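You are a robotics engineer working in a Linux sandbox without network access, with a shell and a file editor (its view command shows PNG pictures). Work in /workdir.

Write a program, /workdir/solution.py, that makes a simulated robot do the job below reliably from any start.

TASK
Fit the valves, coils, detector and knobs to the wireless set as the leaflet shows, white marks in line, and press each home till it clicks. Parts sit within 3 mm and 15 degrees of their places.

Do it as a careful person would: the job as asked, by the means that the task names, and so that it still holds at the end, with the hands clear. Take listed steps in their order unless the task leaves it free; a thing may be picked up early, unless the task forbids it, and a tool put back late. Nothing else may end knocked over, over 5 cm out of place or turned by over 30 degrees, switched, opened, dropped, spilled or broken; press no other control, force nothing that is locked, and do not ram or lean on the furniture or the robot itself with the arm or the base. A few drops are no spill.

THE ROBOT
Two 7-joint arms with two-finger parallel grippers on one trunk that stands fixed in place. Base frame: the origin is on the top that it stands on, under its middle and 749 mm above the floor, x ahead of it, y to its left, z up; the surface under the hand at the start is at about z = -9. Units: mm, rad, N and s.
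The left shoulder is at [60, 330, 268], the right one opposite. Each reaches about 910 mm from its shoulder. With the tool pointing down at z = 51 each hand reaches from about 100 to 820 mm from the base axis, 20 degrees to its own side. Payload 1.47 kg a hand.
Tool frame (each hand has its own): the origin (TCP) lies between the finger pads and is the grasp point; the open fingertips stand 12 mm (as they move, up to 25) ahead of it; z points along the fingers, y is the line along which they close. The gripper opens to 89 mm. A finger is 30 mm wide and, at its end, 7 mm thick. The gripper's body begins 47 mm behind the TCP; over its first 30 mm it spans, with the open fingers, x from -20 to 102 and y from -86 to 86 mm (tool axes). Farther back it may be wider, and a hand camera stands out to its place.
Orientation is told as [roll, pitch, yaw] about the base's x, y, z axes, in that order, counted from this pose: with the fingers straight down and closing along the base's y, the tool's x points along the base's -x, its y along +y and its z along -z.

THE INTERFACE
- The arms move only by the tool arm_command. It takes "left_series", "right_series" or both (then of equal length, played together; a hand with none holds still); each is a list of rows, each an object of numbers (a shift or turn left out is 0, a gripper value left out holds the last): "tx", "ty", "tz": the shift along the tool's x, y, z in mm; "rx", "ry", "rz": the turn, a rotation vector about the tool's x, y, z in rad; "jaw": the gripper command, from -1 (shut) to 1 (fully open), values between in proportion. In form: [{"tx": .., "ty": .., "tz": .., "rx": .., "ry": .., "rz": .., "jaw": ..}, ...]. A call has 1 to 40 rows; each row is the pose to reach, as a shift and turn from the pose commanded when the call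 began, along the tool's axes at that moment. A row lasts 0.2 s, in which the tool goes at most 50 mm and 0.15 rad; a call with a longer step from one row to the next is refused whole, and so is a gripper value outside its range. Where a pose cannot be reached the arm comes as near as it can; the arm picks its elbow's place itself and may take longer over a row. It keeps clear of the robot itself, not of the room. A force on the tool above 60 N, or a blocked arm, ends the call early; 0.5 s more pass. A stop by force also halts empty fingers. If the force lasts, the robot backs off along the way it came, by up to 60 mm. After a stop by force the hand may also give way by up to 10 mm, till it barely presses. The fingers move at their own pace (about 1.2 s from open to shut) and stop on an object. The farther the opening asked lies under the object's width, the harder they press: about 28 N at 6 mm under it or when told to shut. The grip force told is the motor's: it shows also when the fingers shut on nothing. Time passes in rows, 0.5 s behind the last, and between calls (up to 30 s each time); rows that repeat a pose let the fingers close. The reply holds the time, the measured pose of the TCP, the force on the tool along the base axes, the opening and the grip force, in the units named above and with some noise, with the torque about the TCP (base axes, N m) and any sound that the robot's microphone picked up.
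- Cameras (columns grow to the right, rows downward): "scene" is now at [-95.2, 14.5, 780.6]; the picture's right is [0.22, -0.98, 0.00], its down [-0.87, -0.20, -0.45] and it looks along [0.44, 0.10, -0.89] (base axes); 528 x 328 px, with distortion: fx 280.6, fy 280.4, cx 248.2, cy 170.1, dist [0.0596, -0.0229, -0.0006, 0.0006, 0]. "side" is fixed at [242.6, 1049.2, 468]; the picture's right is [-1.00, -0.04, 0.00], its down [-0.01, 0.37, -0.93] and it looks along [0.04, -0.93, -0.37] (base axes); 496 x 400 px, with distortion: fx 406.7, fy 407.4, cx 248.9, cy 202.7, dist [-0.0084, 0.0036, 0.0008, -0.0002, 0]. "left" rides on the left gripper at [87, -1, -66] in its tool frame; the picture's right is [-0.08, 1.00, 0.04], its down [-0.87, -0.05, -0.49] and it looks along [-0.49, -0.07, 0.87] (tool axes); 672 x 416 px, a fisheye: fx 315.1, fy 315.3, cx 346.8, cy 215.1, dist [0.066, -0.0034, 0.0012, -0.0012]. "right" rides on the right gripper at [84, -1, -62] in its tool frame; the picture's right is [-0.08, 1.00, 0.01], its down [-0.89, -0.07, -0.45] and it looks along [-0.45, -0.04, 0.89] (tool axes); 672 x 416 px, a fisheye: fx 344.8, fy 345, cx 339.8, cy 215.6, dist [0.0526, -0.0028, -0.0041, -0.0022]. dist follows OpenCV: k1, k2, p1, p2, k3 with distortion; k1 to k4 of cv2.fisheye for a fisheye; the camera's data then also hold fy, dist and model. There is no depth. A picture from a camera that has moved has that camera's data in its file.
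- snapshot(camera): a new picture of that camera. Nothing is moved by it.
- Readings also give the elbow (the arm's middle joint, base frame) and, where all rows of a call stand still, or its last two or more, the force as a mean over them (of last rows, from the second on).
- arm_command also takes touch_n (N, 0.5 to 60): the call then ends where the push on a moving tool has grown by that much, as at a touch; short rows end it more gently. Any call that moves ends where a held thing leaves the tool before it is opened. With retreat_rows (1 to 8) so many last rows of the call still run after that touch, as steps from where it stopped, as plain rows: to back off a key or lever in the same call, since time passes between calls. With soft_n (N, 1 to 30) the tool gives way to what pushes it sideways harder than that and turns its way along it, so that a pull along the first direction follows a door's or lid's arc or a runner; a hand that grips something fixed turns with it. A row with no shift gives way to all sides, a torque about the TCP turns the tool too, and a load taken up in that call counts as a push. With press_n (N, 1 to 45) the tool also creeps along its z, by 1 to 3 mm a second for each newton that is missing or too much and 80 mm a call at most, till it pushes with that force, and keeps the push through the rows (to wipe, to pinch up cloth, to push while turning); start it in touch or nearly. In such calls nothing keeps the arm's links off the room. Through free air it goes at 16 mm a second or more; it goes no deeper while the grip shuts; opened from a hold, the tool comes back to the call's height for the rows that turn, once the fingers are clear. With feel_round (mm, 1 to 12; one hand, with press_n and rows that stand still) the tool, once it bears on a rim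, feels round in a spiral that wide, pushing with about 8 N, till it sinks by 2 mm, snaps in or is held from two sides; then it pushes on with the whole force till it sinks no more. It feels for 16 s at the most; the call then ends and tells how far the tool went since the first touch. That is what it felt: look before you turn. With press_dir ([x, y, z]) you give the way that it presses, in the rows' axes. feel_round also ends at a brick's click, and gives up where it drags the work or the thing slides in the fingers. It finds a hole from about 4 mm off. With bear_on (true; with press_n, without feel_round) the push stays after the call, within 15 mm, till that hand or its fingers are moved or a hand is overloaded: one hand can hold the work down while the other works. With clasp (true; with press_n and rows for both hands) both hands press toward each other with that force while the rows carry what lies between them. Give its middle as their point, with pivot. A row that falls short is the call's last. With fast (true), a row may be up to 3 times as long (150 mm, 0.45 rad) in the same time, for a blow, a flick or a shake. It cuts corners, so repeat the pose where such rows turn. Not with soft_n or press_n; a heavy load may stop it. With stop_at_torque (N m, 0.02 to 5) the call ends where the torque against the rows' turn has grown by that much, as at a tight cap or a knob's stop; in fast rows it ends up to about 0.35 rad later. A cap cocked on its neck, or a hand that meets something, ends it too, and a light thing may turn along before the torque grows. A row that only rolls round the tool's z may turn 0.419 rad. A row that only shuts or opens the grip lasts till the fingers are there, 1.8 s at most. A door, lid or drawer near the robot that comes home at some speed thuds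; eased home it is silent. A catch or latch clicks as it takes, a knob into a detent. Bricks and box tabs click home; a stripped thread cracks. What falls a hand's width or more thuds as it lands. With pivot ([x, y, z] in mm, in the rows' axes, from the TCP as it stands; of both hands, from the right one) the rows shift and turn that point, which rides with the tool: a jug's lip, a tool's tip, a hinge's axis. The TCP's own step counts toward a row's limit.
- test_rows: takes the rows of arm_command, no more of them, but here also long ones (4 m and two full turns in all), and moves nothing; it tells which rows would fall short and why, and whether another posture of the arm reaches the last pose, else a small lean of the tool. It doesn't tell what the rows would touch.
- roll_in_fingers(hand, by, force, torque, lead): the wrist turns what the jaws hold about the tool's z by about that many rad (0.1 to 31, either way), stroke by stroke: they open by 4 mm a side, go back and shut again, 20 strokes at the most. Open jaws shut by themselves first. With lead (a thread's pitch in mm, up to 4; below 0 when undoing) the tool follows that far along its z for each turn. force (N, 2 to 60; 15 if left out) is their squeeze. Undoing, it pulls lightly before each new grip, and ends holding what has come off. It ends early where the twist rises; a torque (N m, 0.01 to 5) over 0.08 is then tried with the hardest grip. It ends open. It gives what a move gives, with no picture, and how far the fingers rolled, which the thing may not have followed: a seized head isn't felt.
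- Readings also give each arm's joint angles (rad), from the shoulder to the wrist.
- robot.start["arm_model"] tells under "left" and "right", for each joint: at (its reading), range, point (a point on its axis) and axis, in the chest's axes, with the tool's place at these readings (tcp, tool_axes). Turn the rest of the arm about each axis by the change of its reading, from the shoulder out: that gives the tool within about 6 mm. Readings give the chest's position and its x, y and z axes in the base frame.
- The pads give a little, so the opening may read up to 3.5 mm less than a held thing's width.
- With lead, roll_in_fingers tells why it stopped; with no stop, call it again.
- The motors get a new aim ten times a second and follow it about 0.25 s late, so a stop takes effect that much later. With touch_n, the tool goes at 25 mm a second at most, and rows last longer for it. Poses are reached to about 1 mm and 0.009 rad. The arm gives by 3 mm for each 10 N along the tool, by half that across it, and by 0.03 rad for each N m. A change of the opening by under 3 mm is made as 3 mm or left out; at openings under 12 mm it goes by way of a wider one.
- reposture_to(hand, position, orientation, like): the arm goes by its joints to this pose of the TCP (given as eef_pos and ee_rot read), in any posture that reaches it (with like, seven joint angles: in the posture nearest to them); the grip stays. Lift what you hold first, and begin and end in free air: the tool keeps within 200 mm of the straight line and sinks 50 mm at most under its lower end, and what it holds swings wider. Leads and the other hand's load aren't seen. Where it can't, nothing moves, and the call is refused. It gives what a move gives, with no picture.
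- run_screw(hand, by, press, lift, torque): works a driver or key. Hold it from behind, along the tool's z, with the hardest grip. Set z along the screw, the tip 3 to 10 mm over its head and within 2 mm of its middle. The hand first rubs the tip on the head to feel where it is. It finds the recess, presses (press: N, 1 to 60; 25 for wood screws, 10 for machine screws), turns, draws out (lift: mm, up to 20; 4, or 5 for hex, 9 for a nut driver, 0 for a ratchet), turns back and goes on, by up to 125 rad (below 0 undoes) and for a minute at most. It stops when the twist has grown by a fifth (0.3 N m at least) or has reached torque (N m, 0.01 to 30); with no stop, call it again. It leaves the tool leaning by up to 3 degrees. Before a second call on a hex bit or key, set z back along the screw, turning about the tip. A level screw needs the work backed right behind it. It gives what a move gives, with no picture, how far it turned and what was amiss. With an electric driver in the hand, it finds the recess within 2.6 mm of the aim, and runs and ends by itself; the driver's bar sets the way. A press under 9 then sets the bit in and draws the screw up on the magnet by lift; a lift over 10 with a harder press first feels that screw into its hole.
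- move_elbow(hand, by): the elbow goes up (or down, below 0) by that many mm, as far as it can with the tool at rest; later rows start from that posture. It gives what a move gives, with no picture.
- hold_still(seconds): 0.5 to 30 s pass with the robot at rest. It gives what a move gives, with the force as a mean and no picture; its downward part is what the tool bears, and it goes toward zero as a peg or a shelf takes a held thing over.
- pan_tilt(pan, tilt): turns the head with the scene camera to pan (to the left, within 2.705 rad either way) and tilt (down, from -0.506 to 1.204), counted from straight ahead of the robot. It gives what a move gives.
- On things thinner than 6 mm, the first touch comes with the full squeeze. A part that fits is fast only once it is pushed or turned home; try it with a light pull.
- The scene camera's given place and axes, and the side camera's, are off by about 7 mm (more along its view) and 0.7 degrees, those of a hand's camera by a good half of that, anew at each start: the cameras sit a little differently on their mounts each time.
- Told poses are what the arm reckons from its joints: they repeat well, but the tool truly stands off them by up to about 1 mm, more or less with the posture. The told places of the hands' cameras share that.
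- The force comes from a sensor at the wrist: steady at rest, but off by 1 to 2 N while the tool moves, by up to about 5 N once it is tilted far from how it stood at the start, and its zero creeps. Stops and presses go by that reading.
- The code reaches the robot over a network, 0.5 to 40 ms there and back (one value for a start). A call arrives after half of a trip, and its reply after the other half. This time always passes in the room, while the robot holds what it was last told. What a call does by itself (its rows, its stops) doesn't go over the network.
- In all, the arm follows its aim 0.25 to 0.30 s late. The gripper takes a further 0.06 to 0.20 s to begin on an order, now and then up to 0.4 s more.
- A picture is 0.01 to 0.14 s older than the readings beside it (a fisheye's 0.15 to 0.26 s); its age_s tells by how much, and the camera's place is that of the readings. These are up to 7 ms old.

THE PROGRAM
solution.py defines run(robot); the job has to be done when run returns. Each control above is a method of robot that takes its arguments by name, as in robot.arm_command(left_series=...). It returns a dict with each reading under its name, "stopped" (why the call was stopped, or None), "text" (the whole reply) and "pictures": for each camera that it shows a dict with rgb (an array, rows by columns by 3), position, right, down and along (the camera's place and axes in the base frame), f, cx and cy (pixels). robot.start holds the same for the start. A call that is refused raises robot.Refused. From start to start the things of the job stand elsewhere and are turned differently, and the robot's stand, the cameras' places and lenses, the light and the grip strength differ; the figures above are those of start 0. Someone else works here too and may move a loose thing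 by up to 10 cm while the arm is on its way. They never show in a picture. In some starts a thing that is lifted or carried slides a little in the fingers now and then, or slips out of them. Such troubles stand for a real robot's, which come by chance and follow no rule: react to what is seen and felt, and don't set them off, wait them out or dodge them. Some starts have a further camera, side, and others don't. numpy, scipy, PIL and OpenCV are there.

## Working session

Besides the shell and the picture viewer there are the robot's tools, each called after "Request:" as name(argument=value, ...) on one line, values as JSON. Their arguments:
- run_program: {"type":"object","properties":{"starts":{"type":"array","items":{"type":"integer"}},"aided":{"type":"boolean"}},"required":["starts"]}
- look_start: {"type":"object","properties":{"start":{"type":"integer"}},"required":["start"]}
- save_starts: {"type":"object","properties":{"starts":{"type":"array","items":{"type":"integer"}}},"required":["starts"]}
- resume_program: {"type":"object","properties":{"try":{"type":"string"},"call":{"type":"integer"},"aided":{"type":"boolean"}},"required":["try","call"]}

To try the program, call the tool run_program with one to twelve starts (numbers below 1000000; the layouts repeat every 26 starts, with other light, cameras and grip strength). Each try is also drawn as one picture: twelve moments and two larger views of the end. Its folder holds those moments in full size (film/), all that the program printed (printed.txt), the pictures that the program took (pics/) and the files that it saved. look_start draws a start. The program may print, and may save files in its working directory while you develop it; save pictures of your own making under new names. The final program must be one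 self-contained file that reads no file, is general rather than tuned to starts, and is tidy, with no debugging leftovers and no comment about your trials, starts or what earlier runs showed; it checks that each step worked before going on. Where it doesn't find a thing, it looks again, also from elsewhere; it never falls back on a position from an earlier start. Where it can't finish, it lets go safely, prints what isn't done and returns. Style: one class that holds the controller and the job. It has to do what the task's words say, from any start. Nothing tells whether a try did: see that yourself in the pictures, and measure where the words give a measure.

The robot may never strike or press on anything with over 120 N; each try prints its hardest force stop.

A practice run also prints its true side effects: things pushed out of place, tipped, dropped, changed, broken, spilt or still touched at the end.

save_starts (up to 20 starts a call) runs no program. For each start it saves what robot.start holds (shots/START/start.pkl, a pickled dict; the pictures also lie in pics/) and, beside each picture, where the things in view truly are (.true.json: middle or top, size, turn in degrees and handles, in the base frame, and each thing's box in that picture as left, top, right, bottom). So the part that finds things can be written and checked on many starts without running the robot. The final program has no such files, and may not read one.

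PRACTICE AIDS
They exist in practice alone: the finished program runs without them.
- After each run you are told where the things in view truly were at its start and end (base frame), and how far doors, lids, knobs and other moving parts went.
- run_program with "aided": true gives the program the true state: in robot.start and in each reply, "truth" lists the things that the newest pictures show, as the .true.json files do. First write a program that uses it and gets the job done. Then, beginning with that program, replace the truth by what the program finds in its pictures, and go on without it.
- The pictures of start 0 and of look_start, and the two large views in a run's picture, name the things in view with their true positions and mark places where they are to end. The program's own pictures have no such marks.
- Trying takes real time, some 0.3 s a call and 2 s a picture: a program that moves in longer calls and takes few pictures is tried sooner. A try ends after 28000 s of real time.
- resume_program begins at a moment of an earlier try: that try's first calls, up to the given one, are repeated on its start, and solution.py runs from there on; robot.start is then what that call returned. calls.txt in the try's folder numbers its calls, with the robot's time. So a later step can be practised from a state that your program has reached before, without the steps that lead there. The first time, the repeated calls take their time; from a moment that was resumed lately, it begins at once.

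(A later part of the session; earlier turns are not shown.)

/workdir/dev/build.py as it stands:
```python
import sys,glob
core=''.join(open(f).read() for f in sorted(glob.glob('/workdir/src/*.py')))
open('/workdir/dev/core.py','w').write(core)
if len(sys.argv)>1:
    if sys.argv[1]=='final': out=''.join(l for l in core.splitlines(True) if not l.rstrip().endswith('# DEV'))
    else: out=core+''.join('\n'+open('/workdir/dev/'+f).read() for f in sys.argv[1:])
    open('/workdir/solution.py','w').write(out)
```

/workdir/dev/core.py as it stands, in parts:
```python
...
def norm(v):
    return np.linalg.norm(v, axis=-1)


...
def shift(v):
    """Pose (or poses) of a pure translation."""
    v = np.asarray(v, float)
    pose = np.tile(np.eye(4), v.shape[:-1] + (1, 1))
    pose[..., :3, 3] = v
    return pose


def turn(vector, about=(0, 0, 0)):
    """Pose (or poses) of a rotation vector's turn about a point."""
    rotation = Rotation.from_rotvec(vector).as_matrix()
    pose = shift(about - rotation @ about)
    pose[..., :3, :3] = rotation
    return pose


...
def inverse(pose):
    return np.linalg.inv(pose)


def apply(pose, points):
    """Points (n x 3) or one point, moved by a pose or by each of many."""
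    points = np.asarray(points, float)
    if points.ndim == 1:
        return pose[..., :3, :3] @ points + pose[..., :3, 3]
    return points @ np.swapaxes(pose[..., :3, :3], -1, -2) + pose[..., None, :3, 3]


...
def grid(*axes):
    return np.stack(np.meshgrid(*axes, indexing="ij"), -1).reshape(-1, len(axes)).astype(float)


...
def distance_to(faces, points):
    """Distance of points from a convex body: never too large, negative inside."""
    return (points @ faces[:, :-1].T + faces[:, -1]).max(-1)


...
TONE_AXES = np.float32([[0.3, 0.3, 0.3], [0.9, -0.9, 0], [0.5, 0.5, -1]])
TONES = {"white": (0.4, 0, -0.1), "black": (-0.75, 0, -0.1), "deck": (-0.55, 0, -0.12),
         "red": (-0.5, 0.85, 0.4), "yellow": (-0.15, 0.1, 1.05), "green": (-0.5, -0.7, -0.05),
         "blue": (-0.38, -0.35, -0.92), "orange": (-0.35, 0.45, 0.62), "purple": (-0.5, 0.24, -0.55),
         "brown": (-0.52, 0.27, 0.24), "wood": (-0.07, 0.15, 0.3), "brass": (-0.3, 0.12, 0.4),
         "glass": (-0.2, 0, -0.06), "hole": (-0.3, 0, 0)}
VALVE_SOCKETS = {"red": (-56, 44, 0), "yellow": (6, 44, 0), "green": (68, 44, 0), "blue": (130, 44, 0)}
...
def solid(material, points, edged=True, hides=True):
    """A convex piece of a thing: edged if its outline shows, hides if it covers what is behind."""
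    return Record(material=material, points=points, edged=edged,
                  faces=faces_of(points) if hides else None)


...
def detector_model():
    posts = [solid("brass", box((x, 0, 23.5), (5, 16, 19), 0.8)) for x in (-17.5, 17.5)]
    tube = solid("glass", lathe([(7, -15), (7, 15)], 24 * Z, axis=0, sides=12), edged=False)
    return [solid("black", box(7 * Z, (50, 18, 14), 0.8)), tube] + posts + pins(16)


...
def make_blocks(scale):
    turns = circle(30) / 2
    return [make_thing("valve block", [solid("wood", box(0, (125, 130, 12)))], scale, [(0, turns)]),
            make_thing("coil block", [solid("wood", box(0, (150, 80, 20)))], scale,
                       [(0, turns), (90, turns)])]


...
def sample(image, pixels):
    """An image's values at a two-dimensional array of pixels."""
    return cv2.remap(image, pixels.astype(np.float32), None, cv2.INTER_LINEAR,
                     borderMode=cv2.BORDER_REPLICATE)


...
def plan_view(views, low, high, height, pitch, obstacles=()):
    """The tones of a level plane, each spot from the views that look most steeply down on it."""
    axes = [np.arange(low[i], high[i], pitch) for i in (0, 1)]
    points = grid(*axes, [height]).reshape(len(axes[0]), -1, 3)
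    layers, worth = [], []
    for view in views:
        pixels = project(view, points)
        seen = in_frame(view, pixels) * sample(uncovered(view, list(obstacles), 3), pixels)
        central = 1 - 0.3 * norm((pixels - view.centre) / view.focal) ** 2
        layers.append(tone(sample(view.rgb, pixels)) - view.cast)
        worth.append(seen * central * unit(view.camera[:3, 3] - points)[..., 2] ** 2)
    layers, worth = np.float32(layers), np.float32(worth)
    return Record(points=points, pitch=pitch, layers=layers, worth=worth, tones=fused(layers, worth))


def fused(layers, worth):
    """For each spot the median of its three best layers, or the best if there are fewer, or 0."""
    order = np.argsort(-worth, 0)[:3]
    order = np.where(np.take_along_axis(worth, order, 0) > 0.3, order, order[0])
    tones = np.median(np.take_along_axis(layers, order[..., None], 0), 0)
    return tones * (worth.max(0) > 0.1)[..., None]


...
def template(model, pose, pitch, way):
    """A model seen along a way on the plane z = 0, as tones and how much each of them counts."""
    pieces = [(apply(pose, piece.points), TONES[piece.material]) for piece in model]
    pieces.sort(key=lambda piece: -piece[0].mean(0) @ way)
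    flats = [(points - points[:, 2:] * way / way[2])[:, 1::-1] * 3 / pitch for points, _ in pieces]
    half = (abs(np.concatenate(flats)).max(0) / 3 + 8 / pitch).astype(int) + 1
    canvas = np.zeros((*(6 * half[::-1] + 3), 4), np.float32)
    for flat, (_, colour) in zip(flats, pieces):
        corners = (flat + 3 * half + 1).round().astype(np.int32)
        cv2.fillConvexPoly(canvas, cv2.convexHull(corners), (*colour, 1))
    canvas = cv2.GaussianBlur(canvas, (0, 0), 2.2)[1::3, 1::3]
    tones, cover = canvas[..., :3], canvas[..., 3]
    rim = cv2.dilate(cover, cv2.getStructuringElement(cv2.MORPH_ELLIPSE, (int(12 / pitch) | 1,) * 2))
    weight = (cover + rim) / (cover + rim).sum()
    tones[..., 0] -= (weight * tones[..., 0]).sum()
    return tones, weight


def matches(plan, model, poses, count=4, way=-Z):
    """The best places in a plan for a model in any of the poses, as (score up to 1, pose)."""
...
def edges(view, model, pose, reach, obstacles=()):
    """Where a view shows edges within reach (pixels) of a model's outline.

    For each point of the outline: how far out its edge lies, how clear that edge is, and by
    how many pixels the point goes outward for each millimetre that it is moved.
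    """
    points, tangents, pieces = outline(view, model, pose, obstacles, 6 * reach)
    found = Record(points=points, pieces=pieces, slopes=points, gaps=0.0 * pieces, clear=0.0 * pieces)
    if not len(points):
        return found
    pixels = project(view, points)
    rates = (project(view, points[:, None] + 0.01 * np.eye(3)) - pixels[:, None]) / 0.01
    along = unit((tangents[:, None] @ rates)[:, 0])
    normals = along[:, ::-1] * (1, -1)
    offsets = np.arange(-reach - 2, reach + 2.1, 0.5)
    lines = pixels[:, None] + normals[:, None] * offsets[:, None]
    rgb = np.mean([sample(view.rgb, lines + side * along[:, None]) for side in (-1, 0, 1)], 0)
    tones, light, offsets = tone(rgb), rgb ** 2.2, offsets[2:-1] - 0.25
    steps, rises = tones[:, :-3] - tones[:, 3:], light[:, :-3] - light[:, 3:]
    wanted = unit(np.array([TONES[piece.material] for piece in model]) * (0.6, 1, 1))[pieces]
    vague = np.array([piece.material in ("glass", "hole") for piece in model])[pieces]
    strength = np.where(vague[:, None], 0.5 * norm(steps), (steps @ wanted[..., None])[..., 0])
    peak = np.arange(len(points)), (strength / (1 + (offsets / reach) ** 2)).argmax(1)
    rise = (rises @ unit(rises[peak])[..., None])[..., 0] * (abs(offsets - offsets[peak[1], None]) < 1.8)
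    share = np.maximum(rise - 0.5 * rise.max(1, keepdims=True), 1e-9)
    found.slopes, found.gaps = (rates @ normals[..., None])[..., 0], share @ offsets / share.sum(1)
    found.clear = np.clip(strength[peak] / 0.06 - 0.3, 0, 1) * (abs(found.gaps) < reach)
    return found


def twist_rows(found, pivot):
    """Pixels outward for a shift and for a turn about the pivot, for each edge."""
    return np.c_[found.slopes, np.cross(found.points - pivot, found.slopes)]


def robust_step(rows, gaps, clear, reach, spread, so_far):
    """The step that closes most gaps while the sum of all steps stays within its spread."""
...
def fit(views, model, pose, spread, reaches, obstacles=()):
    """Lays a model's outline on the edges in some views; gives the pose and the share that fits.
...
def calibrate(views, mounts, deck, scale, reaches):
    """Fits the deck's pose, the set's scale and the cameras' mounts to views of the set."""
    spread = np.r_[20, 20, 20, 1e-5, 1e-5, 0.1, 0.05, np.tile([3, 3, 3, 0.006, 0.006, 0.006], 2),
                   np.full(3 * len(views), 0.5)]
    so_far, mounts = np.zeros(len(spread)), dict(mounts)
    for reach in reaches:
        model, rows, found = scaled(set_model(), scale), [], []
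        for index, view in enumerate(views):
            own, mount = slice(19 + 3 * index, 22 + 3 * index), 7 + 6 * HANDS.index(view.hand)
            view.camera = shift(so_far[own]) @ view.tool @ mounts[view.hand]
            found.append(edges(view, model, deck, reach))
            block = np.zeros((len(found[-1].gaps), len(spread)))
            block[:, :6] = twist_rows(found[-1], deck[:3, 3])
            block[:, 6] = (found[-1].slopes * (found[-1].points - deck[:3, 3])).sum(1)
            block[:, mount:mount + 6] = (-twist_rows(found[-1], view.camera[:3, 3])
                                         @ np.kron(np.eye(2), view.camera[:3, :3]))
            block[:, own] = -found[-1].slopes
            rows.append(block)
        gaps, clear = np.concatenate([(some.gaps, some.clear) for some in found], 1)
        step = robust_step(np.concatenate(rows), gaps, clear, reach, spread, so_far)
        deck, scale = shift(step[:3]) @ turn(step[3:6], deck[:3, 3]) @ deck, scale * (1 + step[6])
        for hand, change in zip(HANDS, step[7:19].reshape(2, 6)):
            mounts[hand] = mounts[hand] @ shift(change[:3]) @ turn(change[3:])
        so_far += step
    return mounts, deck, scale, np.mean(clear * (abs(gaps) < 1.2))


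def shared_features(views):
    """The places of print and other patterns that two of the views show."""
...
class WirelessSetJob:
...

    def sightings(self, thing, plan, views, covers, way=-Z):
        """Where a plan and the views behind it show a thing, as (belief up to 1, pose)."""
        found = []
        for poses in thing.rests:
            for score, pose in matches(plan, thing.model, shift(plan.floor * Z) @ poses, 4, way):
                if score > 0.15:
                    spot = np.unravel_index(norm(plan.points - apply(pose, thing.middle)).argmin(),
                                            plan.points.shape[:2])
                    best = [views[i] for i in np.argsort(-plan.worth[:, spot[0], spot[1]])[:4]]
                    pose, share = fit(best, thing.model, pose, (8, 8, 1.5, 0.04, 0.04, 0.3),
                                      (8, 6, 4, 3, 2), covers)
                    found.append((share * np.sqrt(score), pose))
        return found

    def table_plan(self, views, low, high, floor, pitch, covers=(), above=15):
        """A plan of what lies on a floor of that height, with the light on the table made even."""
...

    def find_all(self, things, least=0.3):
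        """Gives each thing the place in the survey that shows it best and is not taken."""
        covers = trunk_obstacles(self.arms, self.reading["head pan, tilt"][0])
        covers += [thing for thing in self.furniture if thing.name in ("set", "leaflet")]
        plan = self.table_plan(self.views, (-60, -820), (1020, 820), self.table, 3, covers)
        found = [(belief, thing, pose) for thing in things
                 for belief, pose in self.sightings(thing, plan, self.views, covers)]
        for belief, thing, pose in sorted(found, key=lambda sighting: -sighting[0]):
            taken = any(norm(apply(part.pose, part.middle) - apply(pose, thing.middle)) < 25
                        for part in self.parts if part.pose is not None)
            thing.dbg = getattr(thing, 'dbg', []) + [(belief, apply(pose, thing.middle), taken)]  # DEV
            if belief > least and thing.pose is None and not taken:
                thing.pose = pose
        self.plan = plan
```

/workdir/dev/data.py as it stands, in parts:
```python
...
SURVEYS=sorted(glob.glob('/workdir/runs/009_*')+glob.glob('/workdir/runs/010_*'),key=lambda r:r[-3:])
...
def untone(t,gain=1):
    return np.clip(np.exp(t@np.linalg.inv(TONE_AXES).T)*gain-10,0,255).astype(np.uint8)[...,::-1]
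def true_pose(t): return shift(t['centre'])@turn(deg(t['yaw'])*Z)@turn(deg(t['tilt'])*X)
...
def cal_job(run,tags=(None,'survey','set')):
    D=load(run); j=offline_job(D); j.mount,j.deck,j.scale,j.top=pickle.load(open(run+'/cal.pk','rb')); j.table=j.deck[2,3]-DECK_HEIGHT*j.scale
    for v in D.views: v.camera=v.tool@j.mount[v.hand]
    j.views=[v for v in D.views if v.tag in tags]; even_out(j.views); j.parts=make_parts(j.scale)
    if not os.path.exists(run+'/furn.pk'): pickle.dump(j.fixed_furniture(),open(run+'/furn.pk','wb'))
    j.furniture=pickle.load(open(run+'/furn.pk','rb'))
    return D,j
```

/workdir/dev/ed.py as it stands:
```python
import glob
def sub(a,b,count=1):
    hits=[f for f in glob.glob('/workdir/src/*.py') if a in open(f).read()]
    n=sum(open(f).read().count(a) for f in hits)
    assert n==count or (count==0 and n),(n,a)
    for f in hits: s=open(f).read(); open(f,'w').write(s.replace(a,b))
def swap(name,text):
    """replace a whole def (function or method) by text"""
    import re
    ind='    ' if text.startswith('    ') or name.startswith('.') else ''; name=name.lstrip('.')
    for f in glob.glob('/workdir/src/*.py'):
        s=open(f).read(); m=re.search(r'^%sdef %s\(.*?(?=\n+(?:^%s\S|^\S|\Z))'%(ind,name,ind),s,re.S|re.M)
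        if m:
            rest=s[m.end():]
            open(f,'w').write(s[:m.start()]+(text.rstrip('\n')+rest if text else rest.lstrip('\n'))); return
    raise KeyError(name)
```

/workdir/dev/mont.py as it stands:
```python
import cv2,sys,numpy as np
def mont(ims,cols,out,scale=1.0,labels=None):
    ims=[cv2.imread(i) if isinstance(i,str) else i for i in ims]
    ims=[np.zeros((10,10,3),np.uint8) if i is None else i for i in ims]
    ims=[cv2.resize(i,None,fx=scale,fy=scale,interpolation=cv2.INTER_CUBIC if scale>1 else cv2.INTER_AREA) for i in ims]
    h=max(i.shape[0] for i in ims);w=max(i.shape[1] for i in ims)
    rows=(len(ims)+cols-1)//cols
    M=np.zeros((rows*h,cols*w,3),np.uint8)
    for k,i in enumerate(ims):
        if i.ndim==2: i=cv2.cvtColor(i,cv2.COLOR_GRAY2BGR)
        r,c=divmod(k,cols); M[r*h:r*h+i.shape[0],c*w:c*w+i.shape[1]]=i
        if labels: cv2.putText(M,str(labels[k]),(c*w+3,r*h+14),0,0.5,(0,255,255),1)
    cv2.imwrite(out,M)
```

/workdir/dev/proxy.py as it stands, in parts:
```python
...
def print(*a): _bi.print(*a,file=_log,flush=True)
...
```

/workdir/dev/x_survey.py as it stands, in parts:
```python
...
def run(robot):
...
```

View /workdir/v/a.png

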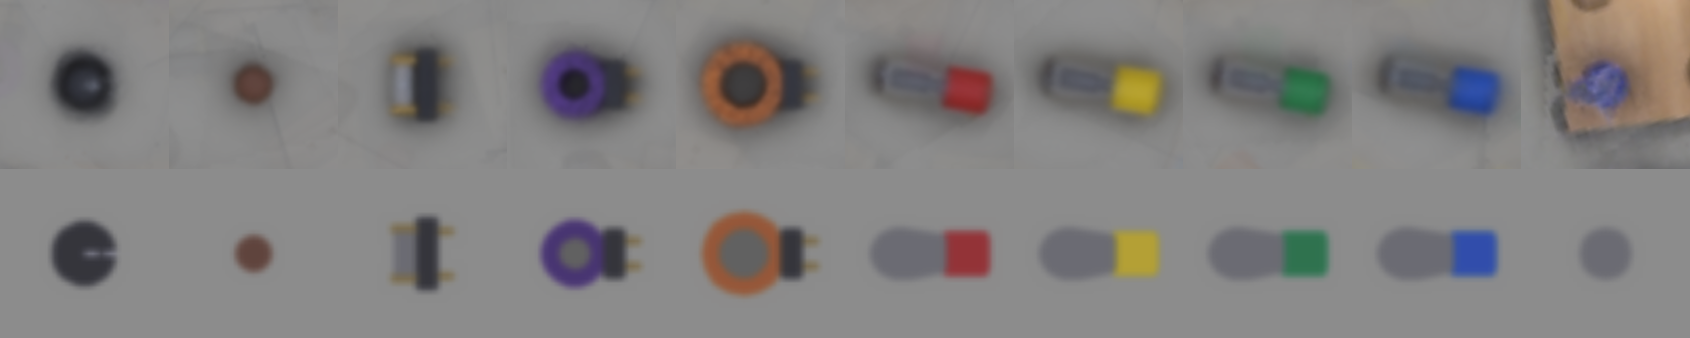

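```bash
cd /workdir/dev; python3 - <<'EOF'
from ed import *
sub('''"glass": (-0.2, 0, -0.06), "hole": (-0.3, 0, 0)}''','''"glass": (-0.32, 0, -0.08), "tube": (-0.08, 0, -0.1), "hole": (-0.7, 0, 0)}''')
sub('"black": (-0.75, 0, -0.1)','"black": (-0.82, 0, -0.1)')
sub('"yellow": (-0.15, 0.1, 1.05)','"yellow": (-0.25, 0.1, 1.15)')
sub('"brass": (-0.3, 0.12, 0.4)','"brass": (-0.25, 0.15, 0.55)')
sub('tube = solid("glass"','tube = solid("tube"')
sub('''    pieces = [(apply(pose, piece.points), TONES[piece.material]) for piece in model]
    pieces.sort(key=lambda piece: -piece[0].mean(0) @ way)
''','''    pieces = [(apply(pose, piece.points), piece.material) for piece in model]
    pieces.sort(key=lambda piece: (piece[1] != "glass", -piece[0].mean(0) @ way))
''')
sub("for flat, (_, colour) in zip(flats, pieces):","for flat, (_, material) in zip(flats, pieces):")
sub("(*colour, 1))\n","(*TONES[material], 1))\n    canvas[..., 0] -= 0.8 * (1 - canvas[..., 3]) * cv2.GaussianBlur(canvas[..., 3], (0, 0), 24 / pitch)\n")
sub("/ 3 + 8 / pitch).astype(int) + 1","/ 3 + 10 / pitch).astype(int) + 1")
sub("(int(12 / pitch) | 1,)","(int(18 / pitch) | 1,)")
sub("A model seen along a way on the plane z = 0, as tones and how much each of them counts.","A model and its shadow, seen along a way on the plane z = 0: tones and their weights.")
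EOF
cat > t4b.py <<'EOF'
from data import *
def one(run):
    D,j=cal_job(run); t2=time.time()
    B=make_blocks(j.scale); j.find_all(B+j.parts); o=[]
    for p in B+j.parts[1:]:
        T=[np.array(t['centre']) for k,t in D.truth.items() if k.startswith(p.name)]
        if not T: o.append('?'); continue
        good=max([b for b,c,tk in p.dbg if min(norm(c-x) for x in T)<12]+[0]); bad=max([b for b,c,tk in p.dbg if min(norm(c-x) for x in T)>=12 and not tk]+[0])
        e=99 if p.pose is None else min(norm(apply(p.pose,p.middle)-x) for x in T)
        o.append(f"{good*100:.0f}/{bad*100:.0f}"+(f"[{p.name} {e:.0f}]" if e>4.5 else ''))
    return f"{run[-3:]} {' '.join(o)} t {time.time()-t2:.0f}"
for l in Pool(2).imap(one,[r for r in SURVEYS if len(sys.argv)<2 or r[-3:] in sys.argv]): print(l,flush=True)
EOF
python3 build.py; export OMP_NUM_THREADS=1; python3 t4b.py 2>&1 | tail -30
```

```text
104 90/17 75/34 70/0 85/43 84/23 87/18 84/23 58/41 59/57 52/38 60/62[blue valve 54] t 17
105 52/11 82/30 63/18 89/37 87/23 64/15 90/20 67/41 63/45 66/42 44/34[blue valve 5] t 17
106 95/17 88/33 60/0 88/39 87/17 88/18 87/24 63/27 63/41 50/66[green valve 49] 65/44 t 16
108 85/18 89/36 65/22 86/19 79/20 91/16 85/32 67/45 72/42 72/38 76/41 t 17
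109 93/19 94/44 61/0 90/32 81/22 83/18 92/23 54/29 64/49 52/42 54/43 t 16
110 84/12 83/27 60/22 90/17 75/32 84/23 92/22 66/41 67/46 61/43 62/51 t 17
111 88/13 85/32 72/26 90/41 89/25 88/15 94/24 77/46 69/47 62/36 69/44 t 17
112 76/19 ? 66/16 90/37 84/31 85/13 90/24 53/44 52/42[yellow valve 5] 54/42 54/18 t 17
113 91/22 90/40 60/0 89/37 79/18 87/21 95/25 62/40 64/39 62/41 63/45 t 16
114 86/9 82/27 64/23 91/13 78/28 92/21 86/19 70/50 63/45 75/46 65/46 t 16
115 86/13 83/28 65/0 86/39 79/21 91/21 89/20 62/42 54/38 63/34 69/45 t 17
116 91/20 91/41 63/0 84/25 82/23 89/22 90/23 61/60 60/34[yellow valve 5] 52/43 70/43 t 16
117 90/16 82/28 61/26 93/49 87/24 92/14 0/24[orange coil 99] 77/45 67/43 57/45 60/42[blue valve 6] t 17
118 89/15 90/35 71/11 88/41 87/21 92/23 93/23 56/46 60/43 56/40 55/45 t 16
119 87/11 88/26 61/0 91/19 80/20 91/21 94/25 62/47 66/40 66/39 72/43 t 16
120 ? 77/25 71/14 89/1 80/32 87/13 91/18 58/42 62/51 55/56[green valve 53] 55/49 t 17
121 89/17 92/39 66/23 90/27 86/29 86/20 69/16 84/46 76/44 68/35 74/42 t 17
122 78/16 89/37 62/0 92/46 87/27 88/24 93/24 52/42 52/46 41/28[green valve 5] 53/40 t 17
123 61/11 95/44 63/0 79/48 81/20 93/26 94/25 48/41 63/49 60/44 68/42 t 17
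124 77/10 86/35 63/20 93/45 85/29 88/28 90/20 61/37 58/37 65/40 62/42 t 17
125 93/18 83/61 65/19 92/41 85/24 84/19 89/36 60/45 64/44 66/39 67/52 t 17
126 92/18 92/26 61/23 92/48 89/26 84/25 92/21 64/55 66/48 65/40 60/39 t 17
127 ? 88/62 62/21 85/17 83/36 91/24 87/38 56/50 52/41 56/37 57/29 t 17
129 86/11 0/16[coil block 99] 60/0 86/41 92/29 92/26 95/27 52/43 55/43 57/41 59/45 t 17
```

```bash
cd /workdir/dev; cat > t7.py <<'EOF'
from data import *
ims=[]
for n,k in(('104','blue valve'),('106','green valve'),('120','green valve'),('117','orange coil'),('129','coil block'),('127','coil block')):
    D,j=cal_job([r for r in SURVEYS if r.endswith(n)][0]); j.find_all([]); P=j.plan; c=np.array(D.truth[k]['centre'])
    w=(grid(np.arange(-130,130.),np.arange(-130,130.),[0])+c).reshape(260,260,3)
    ims.append(untone(sample(np.float32(P.tones),((w-P.points[0,0])/3)[...,1::-1]),150))
mont(ims,6,'../v/a.png',1)
EOF
python3 t7.py
```

```text
(no output)
```

View /workdir/v/a.png

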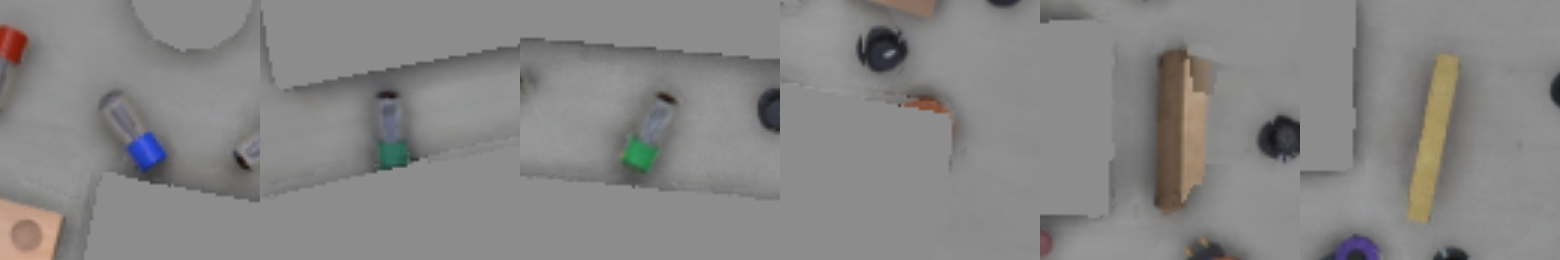

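```bash
cd /workdir/dev; python3 - <<'EOF'
from ed import *
sub('''    found = Record(points=points, pieces=pieces, slopes=points, gaps=0.0 * pieces, clear=0.0 * pieces)
''','''    vague = np.array([piece.material in ("glass", "hole") for piece in model])[pieces]
    found = Record(points=points, slopes=points, gaps=0.0 * vague, clear=0.0 * vague, sharp=~vague)
    found.pieces = pieces  # DEV
''')
sub('''    vague = np.array([piece.material in ("glass", "hole") for piece in model])[pieces]
    strength''','    strength')
swap('fit','''def fit(views, model, pose, spread, reaches, obstacles=(), axes=np.eye(3)):
    """Lays a model's outline on the edges in some views; gives the pose and the share that fits.

    spread tells how far the pose may be off: three shifts along the axes, three turns about them.
    """
    middle, so_far = model[0].points.mean(0), np.zeros(6)
    for reach in reaches:
        found = [edges(view, model, pose, reach, obstacles) for view in views]
        pivot = apply(pose, middle)
        rows = np.concatenate([twist_rows(some, pivot, axes) for some in found])
        gaps, clear, sharp = np.concatenate([(some.gaps, some.clear, some.sharp) for some in found], 1)
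        step = robust_step(rows, gaps, clear * (0.4 + 0.6 * sharp), reach, spread, so_far)
        pose, so_far = shift(axes @ step[:3]) @ turn(axes @ step[3:], pivot) @ pose, so_far + step
    return pose, (clear * sharp * (abs(rows @ step - gaps) < 0.6 * reach)).sum() / (sharp.sum() + 5)
''')
swap('twist_rows','''def twist_rows(found, pivot, axes):
    """For each edge: pixels outward for a shift along each axis, and for a turn about it."""
    return np.c_[found.slopes @ axes, np.cross(found.points - pivot, found.slopes) @ axes]
''')
sub("twist_rows(found[-1], deck[:3, 3])","twist_rows(found[-1], deck[:3, 3], np.eye(3))")
sub('''(-twist_rows(found[-1], view.camera[:3, 3])
                                         @ np.kron(np.eye(2), view.camera[:3, :3]))''','''-twist_rows(found[-1], view.camera[:3, 3], view.camera[:3, :3])''')
swap('sightings','''    def sightings(self, thing, plans, covers, way=-Z):
        """Where some plans and the views behind them show a thing, as (belief up to 1, pose)."""
        found = []
        for poses in thing.rests:
            poses = shift(plans[0].floor * Z) @ poses
            height = apply(poses[0], thing.model[0].points)[:, 2].max()
            plan = min(plans, key=lambda plan: abs(plan.points[0, 0, 2] - height))
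            for score, pose in matches(plan, thing.model, poses, 4, way):
                if score < 0.2:
                    break
                spot = norm(plan.points - apply(pose, thing.middle)).argmin()
                best = np.argsort(-plan.worth.reshape(len(plan.views), -1)[:, spot])[:4]
                pose, share = fit([plan.views[i] for i in best], thing.model, pose,
                                  (8, 8, 1.5, 0.04, 0.04, 0.3), (10, 7, 4, 3, 2), covers)
                middle = apply(pose, thing.middle)
                if all(distance_to(cover.faces, middle) > 0 for cover in covers):
                    found.append((score * share, pose))
        return found
''')
sub("Record(points=points, pitch=pitch, layers=layers, worth=worth, tones=fused(layers, worth))","Record(views=views, points=points, pitch=pitch, layers=layers, worth=worth,\n                  tones=fused(layers, worth))")
sub('''        plan = self.table_plan(self.views, (-60, -820), (1020, 820), self.table, 3, covers)
''','''        plans = [self.table_plan(self.views, (-60, -820), (1020, 820), self.table, pitch, covers, above)
                 for pitch, above in ((3, 15), (4, 75))]
''')
sub("self.sightings(thing, plan, self.views, covers)]","self.sightings(thing, plans, covers)]")
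sub("self.plan = plan\n","self.plan = plans[0]\n")
sub("least=0.3","least=0.2")
EOF
cat > t8.py <<'EOF'
from data import *
def one(run):
    D,j=cal_job(run); P=shared_features(j.views); t=D.truth['leaflet']; W=t['size'][0]
    pickle.dump((P,j.table,t),open(run+'/feat.pk','wb'))
    L=apply(inverse(true_pose(t)),P)+[0,0,t['size'][2]/2]; L=L[(abs(L[:,1]+.236*W-.577*L[:,2])<7)&(L[:,2]>30)&(L[:,2]<300)]
    o=L[abs(L[:,0])>W/2+3]; x=np.sort(L[abs(L[:,0])<W/2+3,0])
    return f"{run[-3:]} {W} n{len(x)} {(x[[0,3,10]]+W/2).round()} {(W/2-x[[-1,-4,-11]]).round()} out {len(o)} "+' '.join(f'{abs(a)-W/2:.0f}@{c:.0f}' for a,b,c in o[abs(o[:,0])<W/2+90][:14])
for l in Pool(2).imap(one,SURVEYS): print(l)
EOF
python3 build.py; export OMP_NUM_THREADS=1; python3 t8.py
```

```text
104 390.0 n4249 [ 1.  5. 10.] [ 4. 11. 15.] out 0 
105 413.0 n2393 [ 6. 11. 13.] [-1.  8. 13.] out 3 89@64
106 441.0 n2486 [14. 15. 17.] [-2. 14. 16.] out 2 4@45 4@123
108 394.0 n1543 [ 6. 12. 15.] [ 9. 10. 13.] out 0 
109 435.0 n3039 [ 5. 11. 12.] [10. 15. 21.] out 2 6@57 7@96
110 399.0 n2817 [ 3. 10. 14.] [ 4. 10. 14.] out 0 
111 431.0 n3763 [ 3.  8. 11.] [ 9. 10. 23.] out 1 6@49
112 430.0 n1948 [ 5. 14. 16.] [10. 15. 24.] out 0 
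113 432.0 n3495 [ 6. 11. 14.] [10. 12. 16.] out 0 
114 427.0 n1918 [ 5. 11. 13.] [13. 16. 22.] out 1 4@171
115 430.0 n1026 [ 7.  8. 14.] [22. 25. 28.] out 0 
116 403.0 n998 [-1. -0.  4.] [ 94. 108. 146.] out 2 15@155 15@155
117 405.0 n3757 [ 1. 10. 11.] [10. 15. 22.] out 1 
118 443.0 n3986 [-3. 13. 14.] [11. 11. 15.] out 1 4@144
119 441.0 n3198 [ 2.  6. 11.] [ 7.  7. 19.] out 0 
120 414.0 n3359 [11. 14. 22.] [ 8. 13. 19.] out 1 4@57
121 449.0 n2646 [ 1.  7. 13.] [13. 15. 24.] out 1 
122 404.0 n3191 [ 3.  5. 11.] [12. 15. 19.] out 0 
123 423.0 n2010 [ 8. 14. 16.] [ 8. 14. 16.] out 0 
124 390.0 n3034 [ 6. 12. 14.] [10. 12. 14.] out 0 
125 394.0 n3067 [ 1. 11. 12.] [ 4. 16. 20.] out 0 
126 449.0 n3448 [ 5. 10. 14.] [11. 15. 23.] out 0 
127 396.0 n2725 [ 6.  8. 11.] [ 6.  8. 14.] out 0 
129 410.0 n3719 [ 4.  5. 11.] [ 9. 11. 14.] out 4 3@132
```

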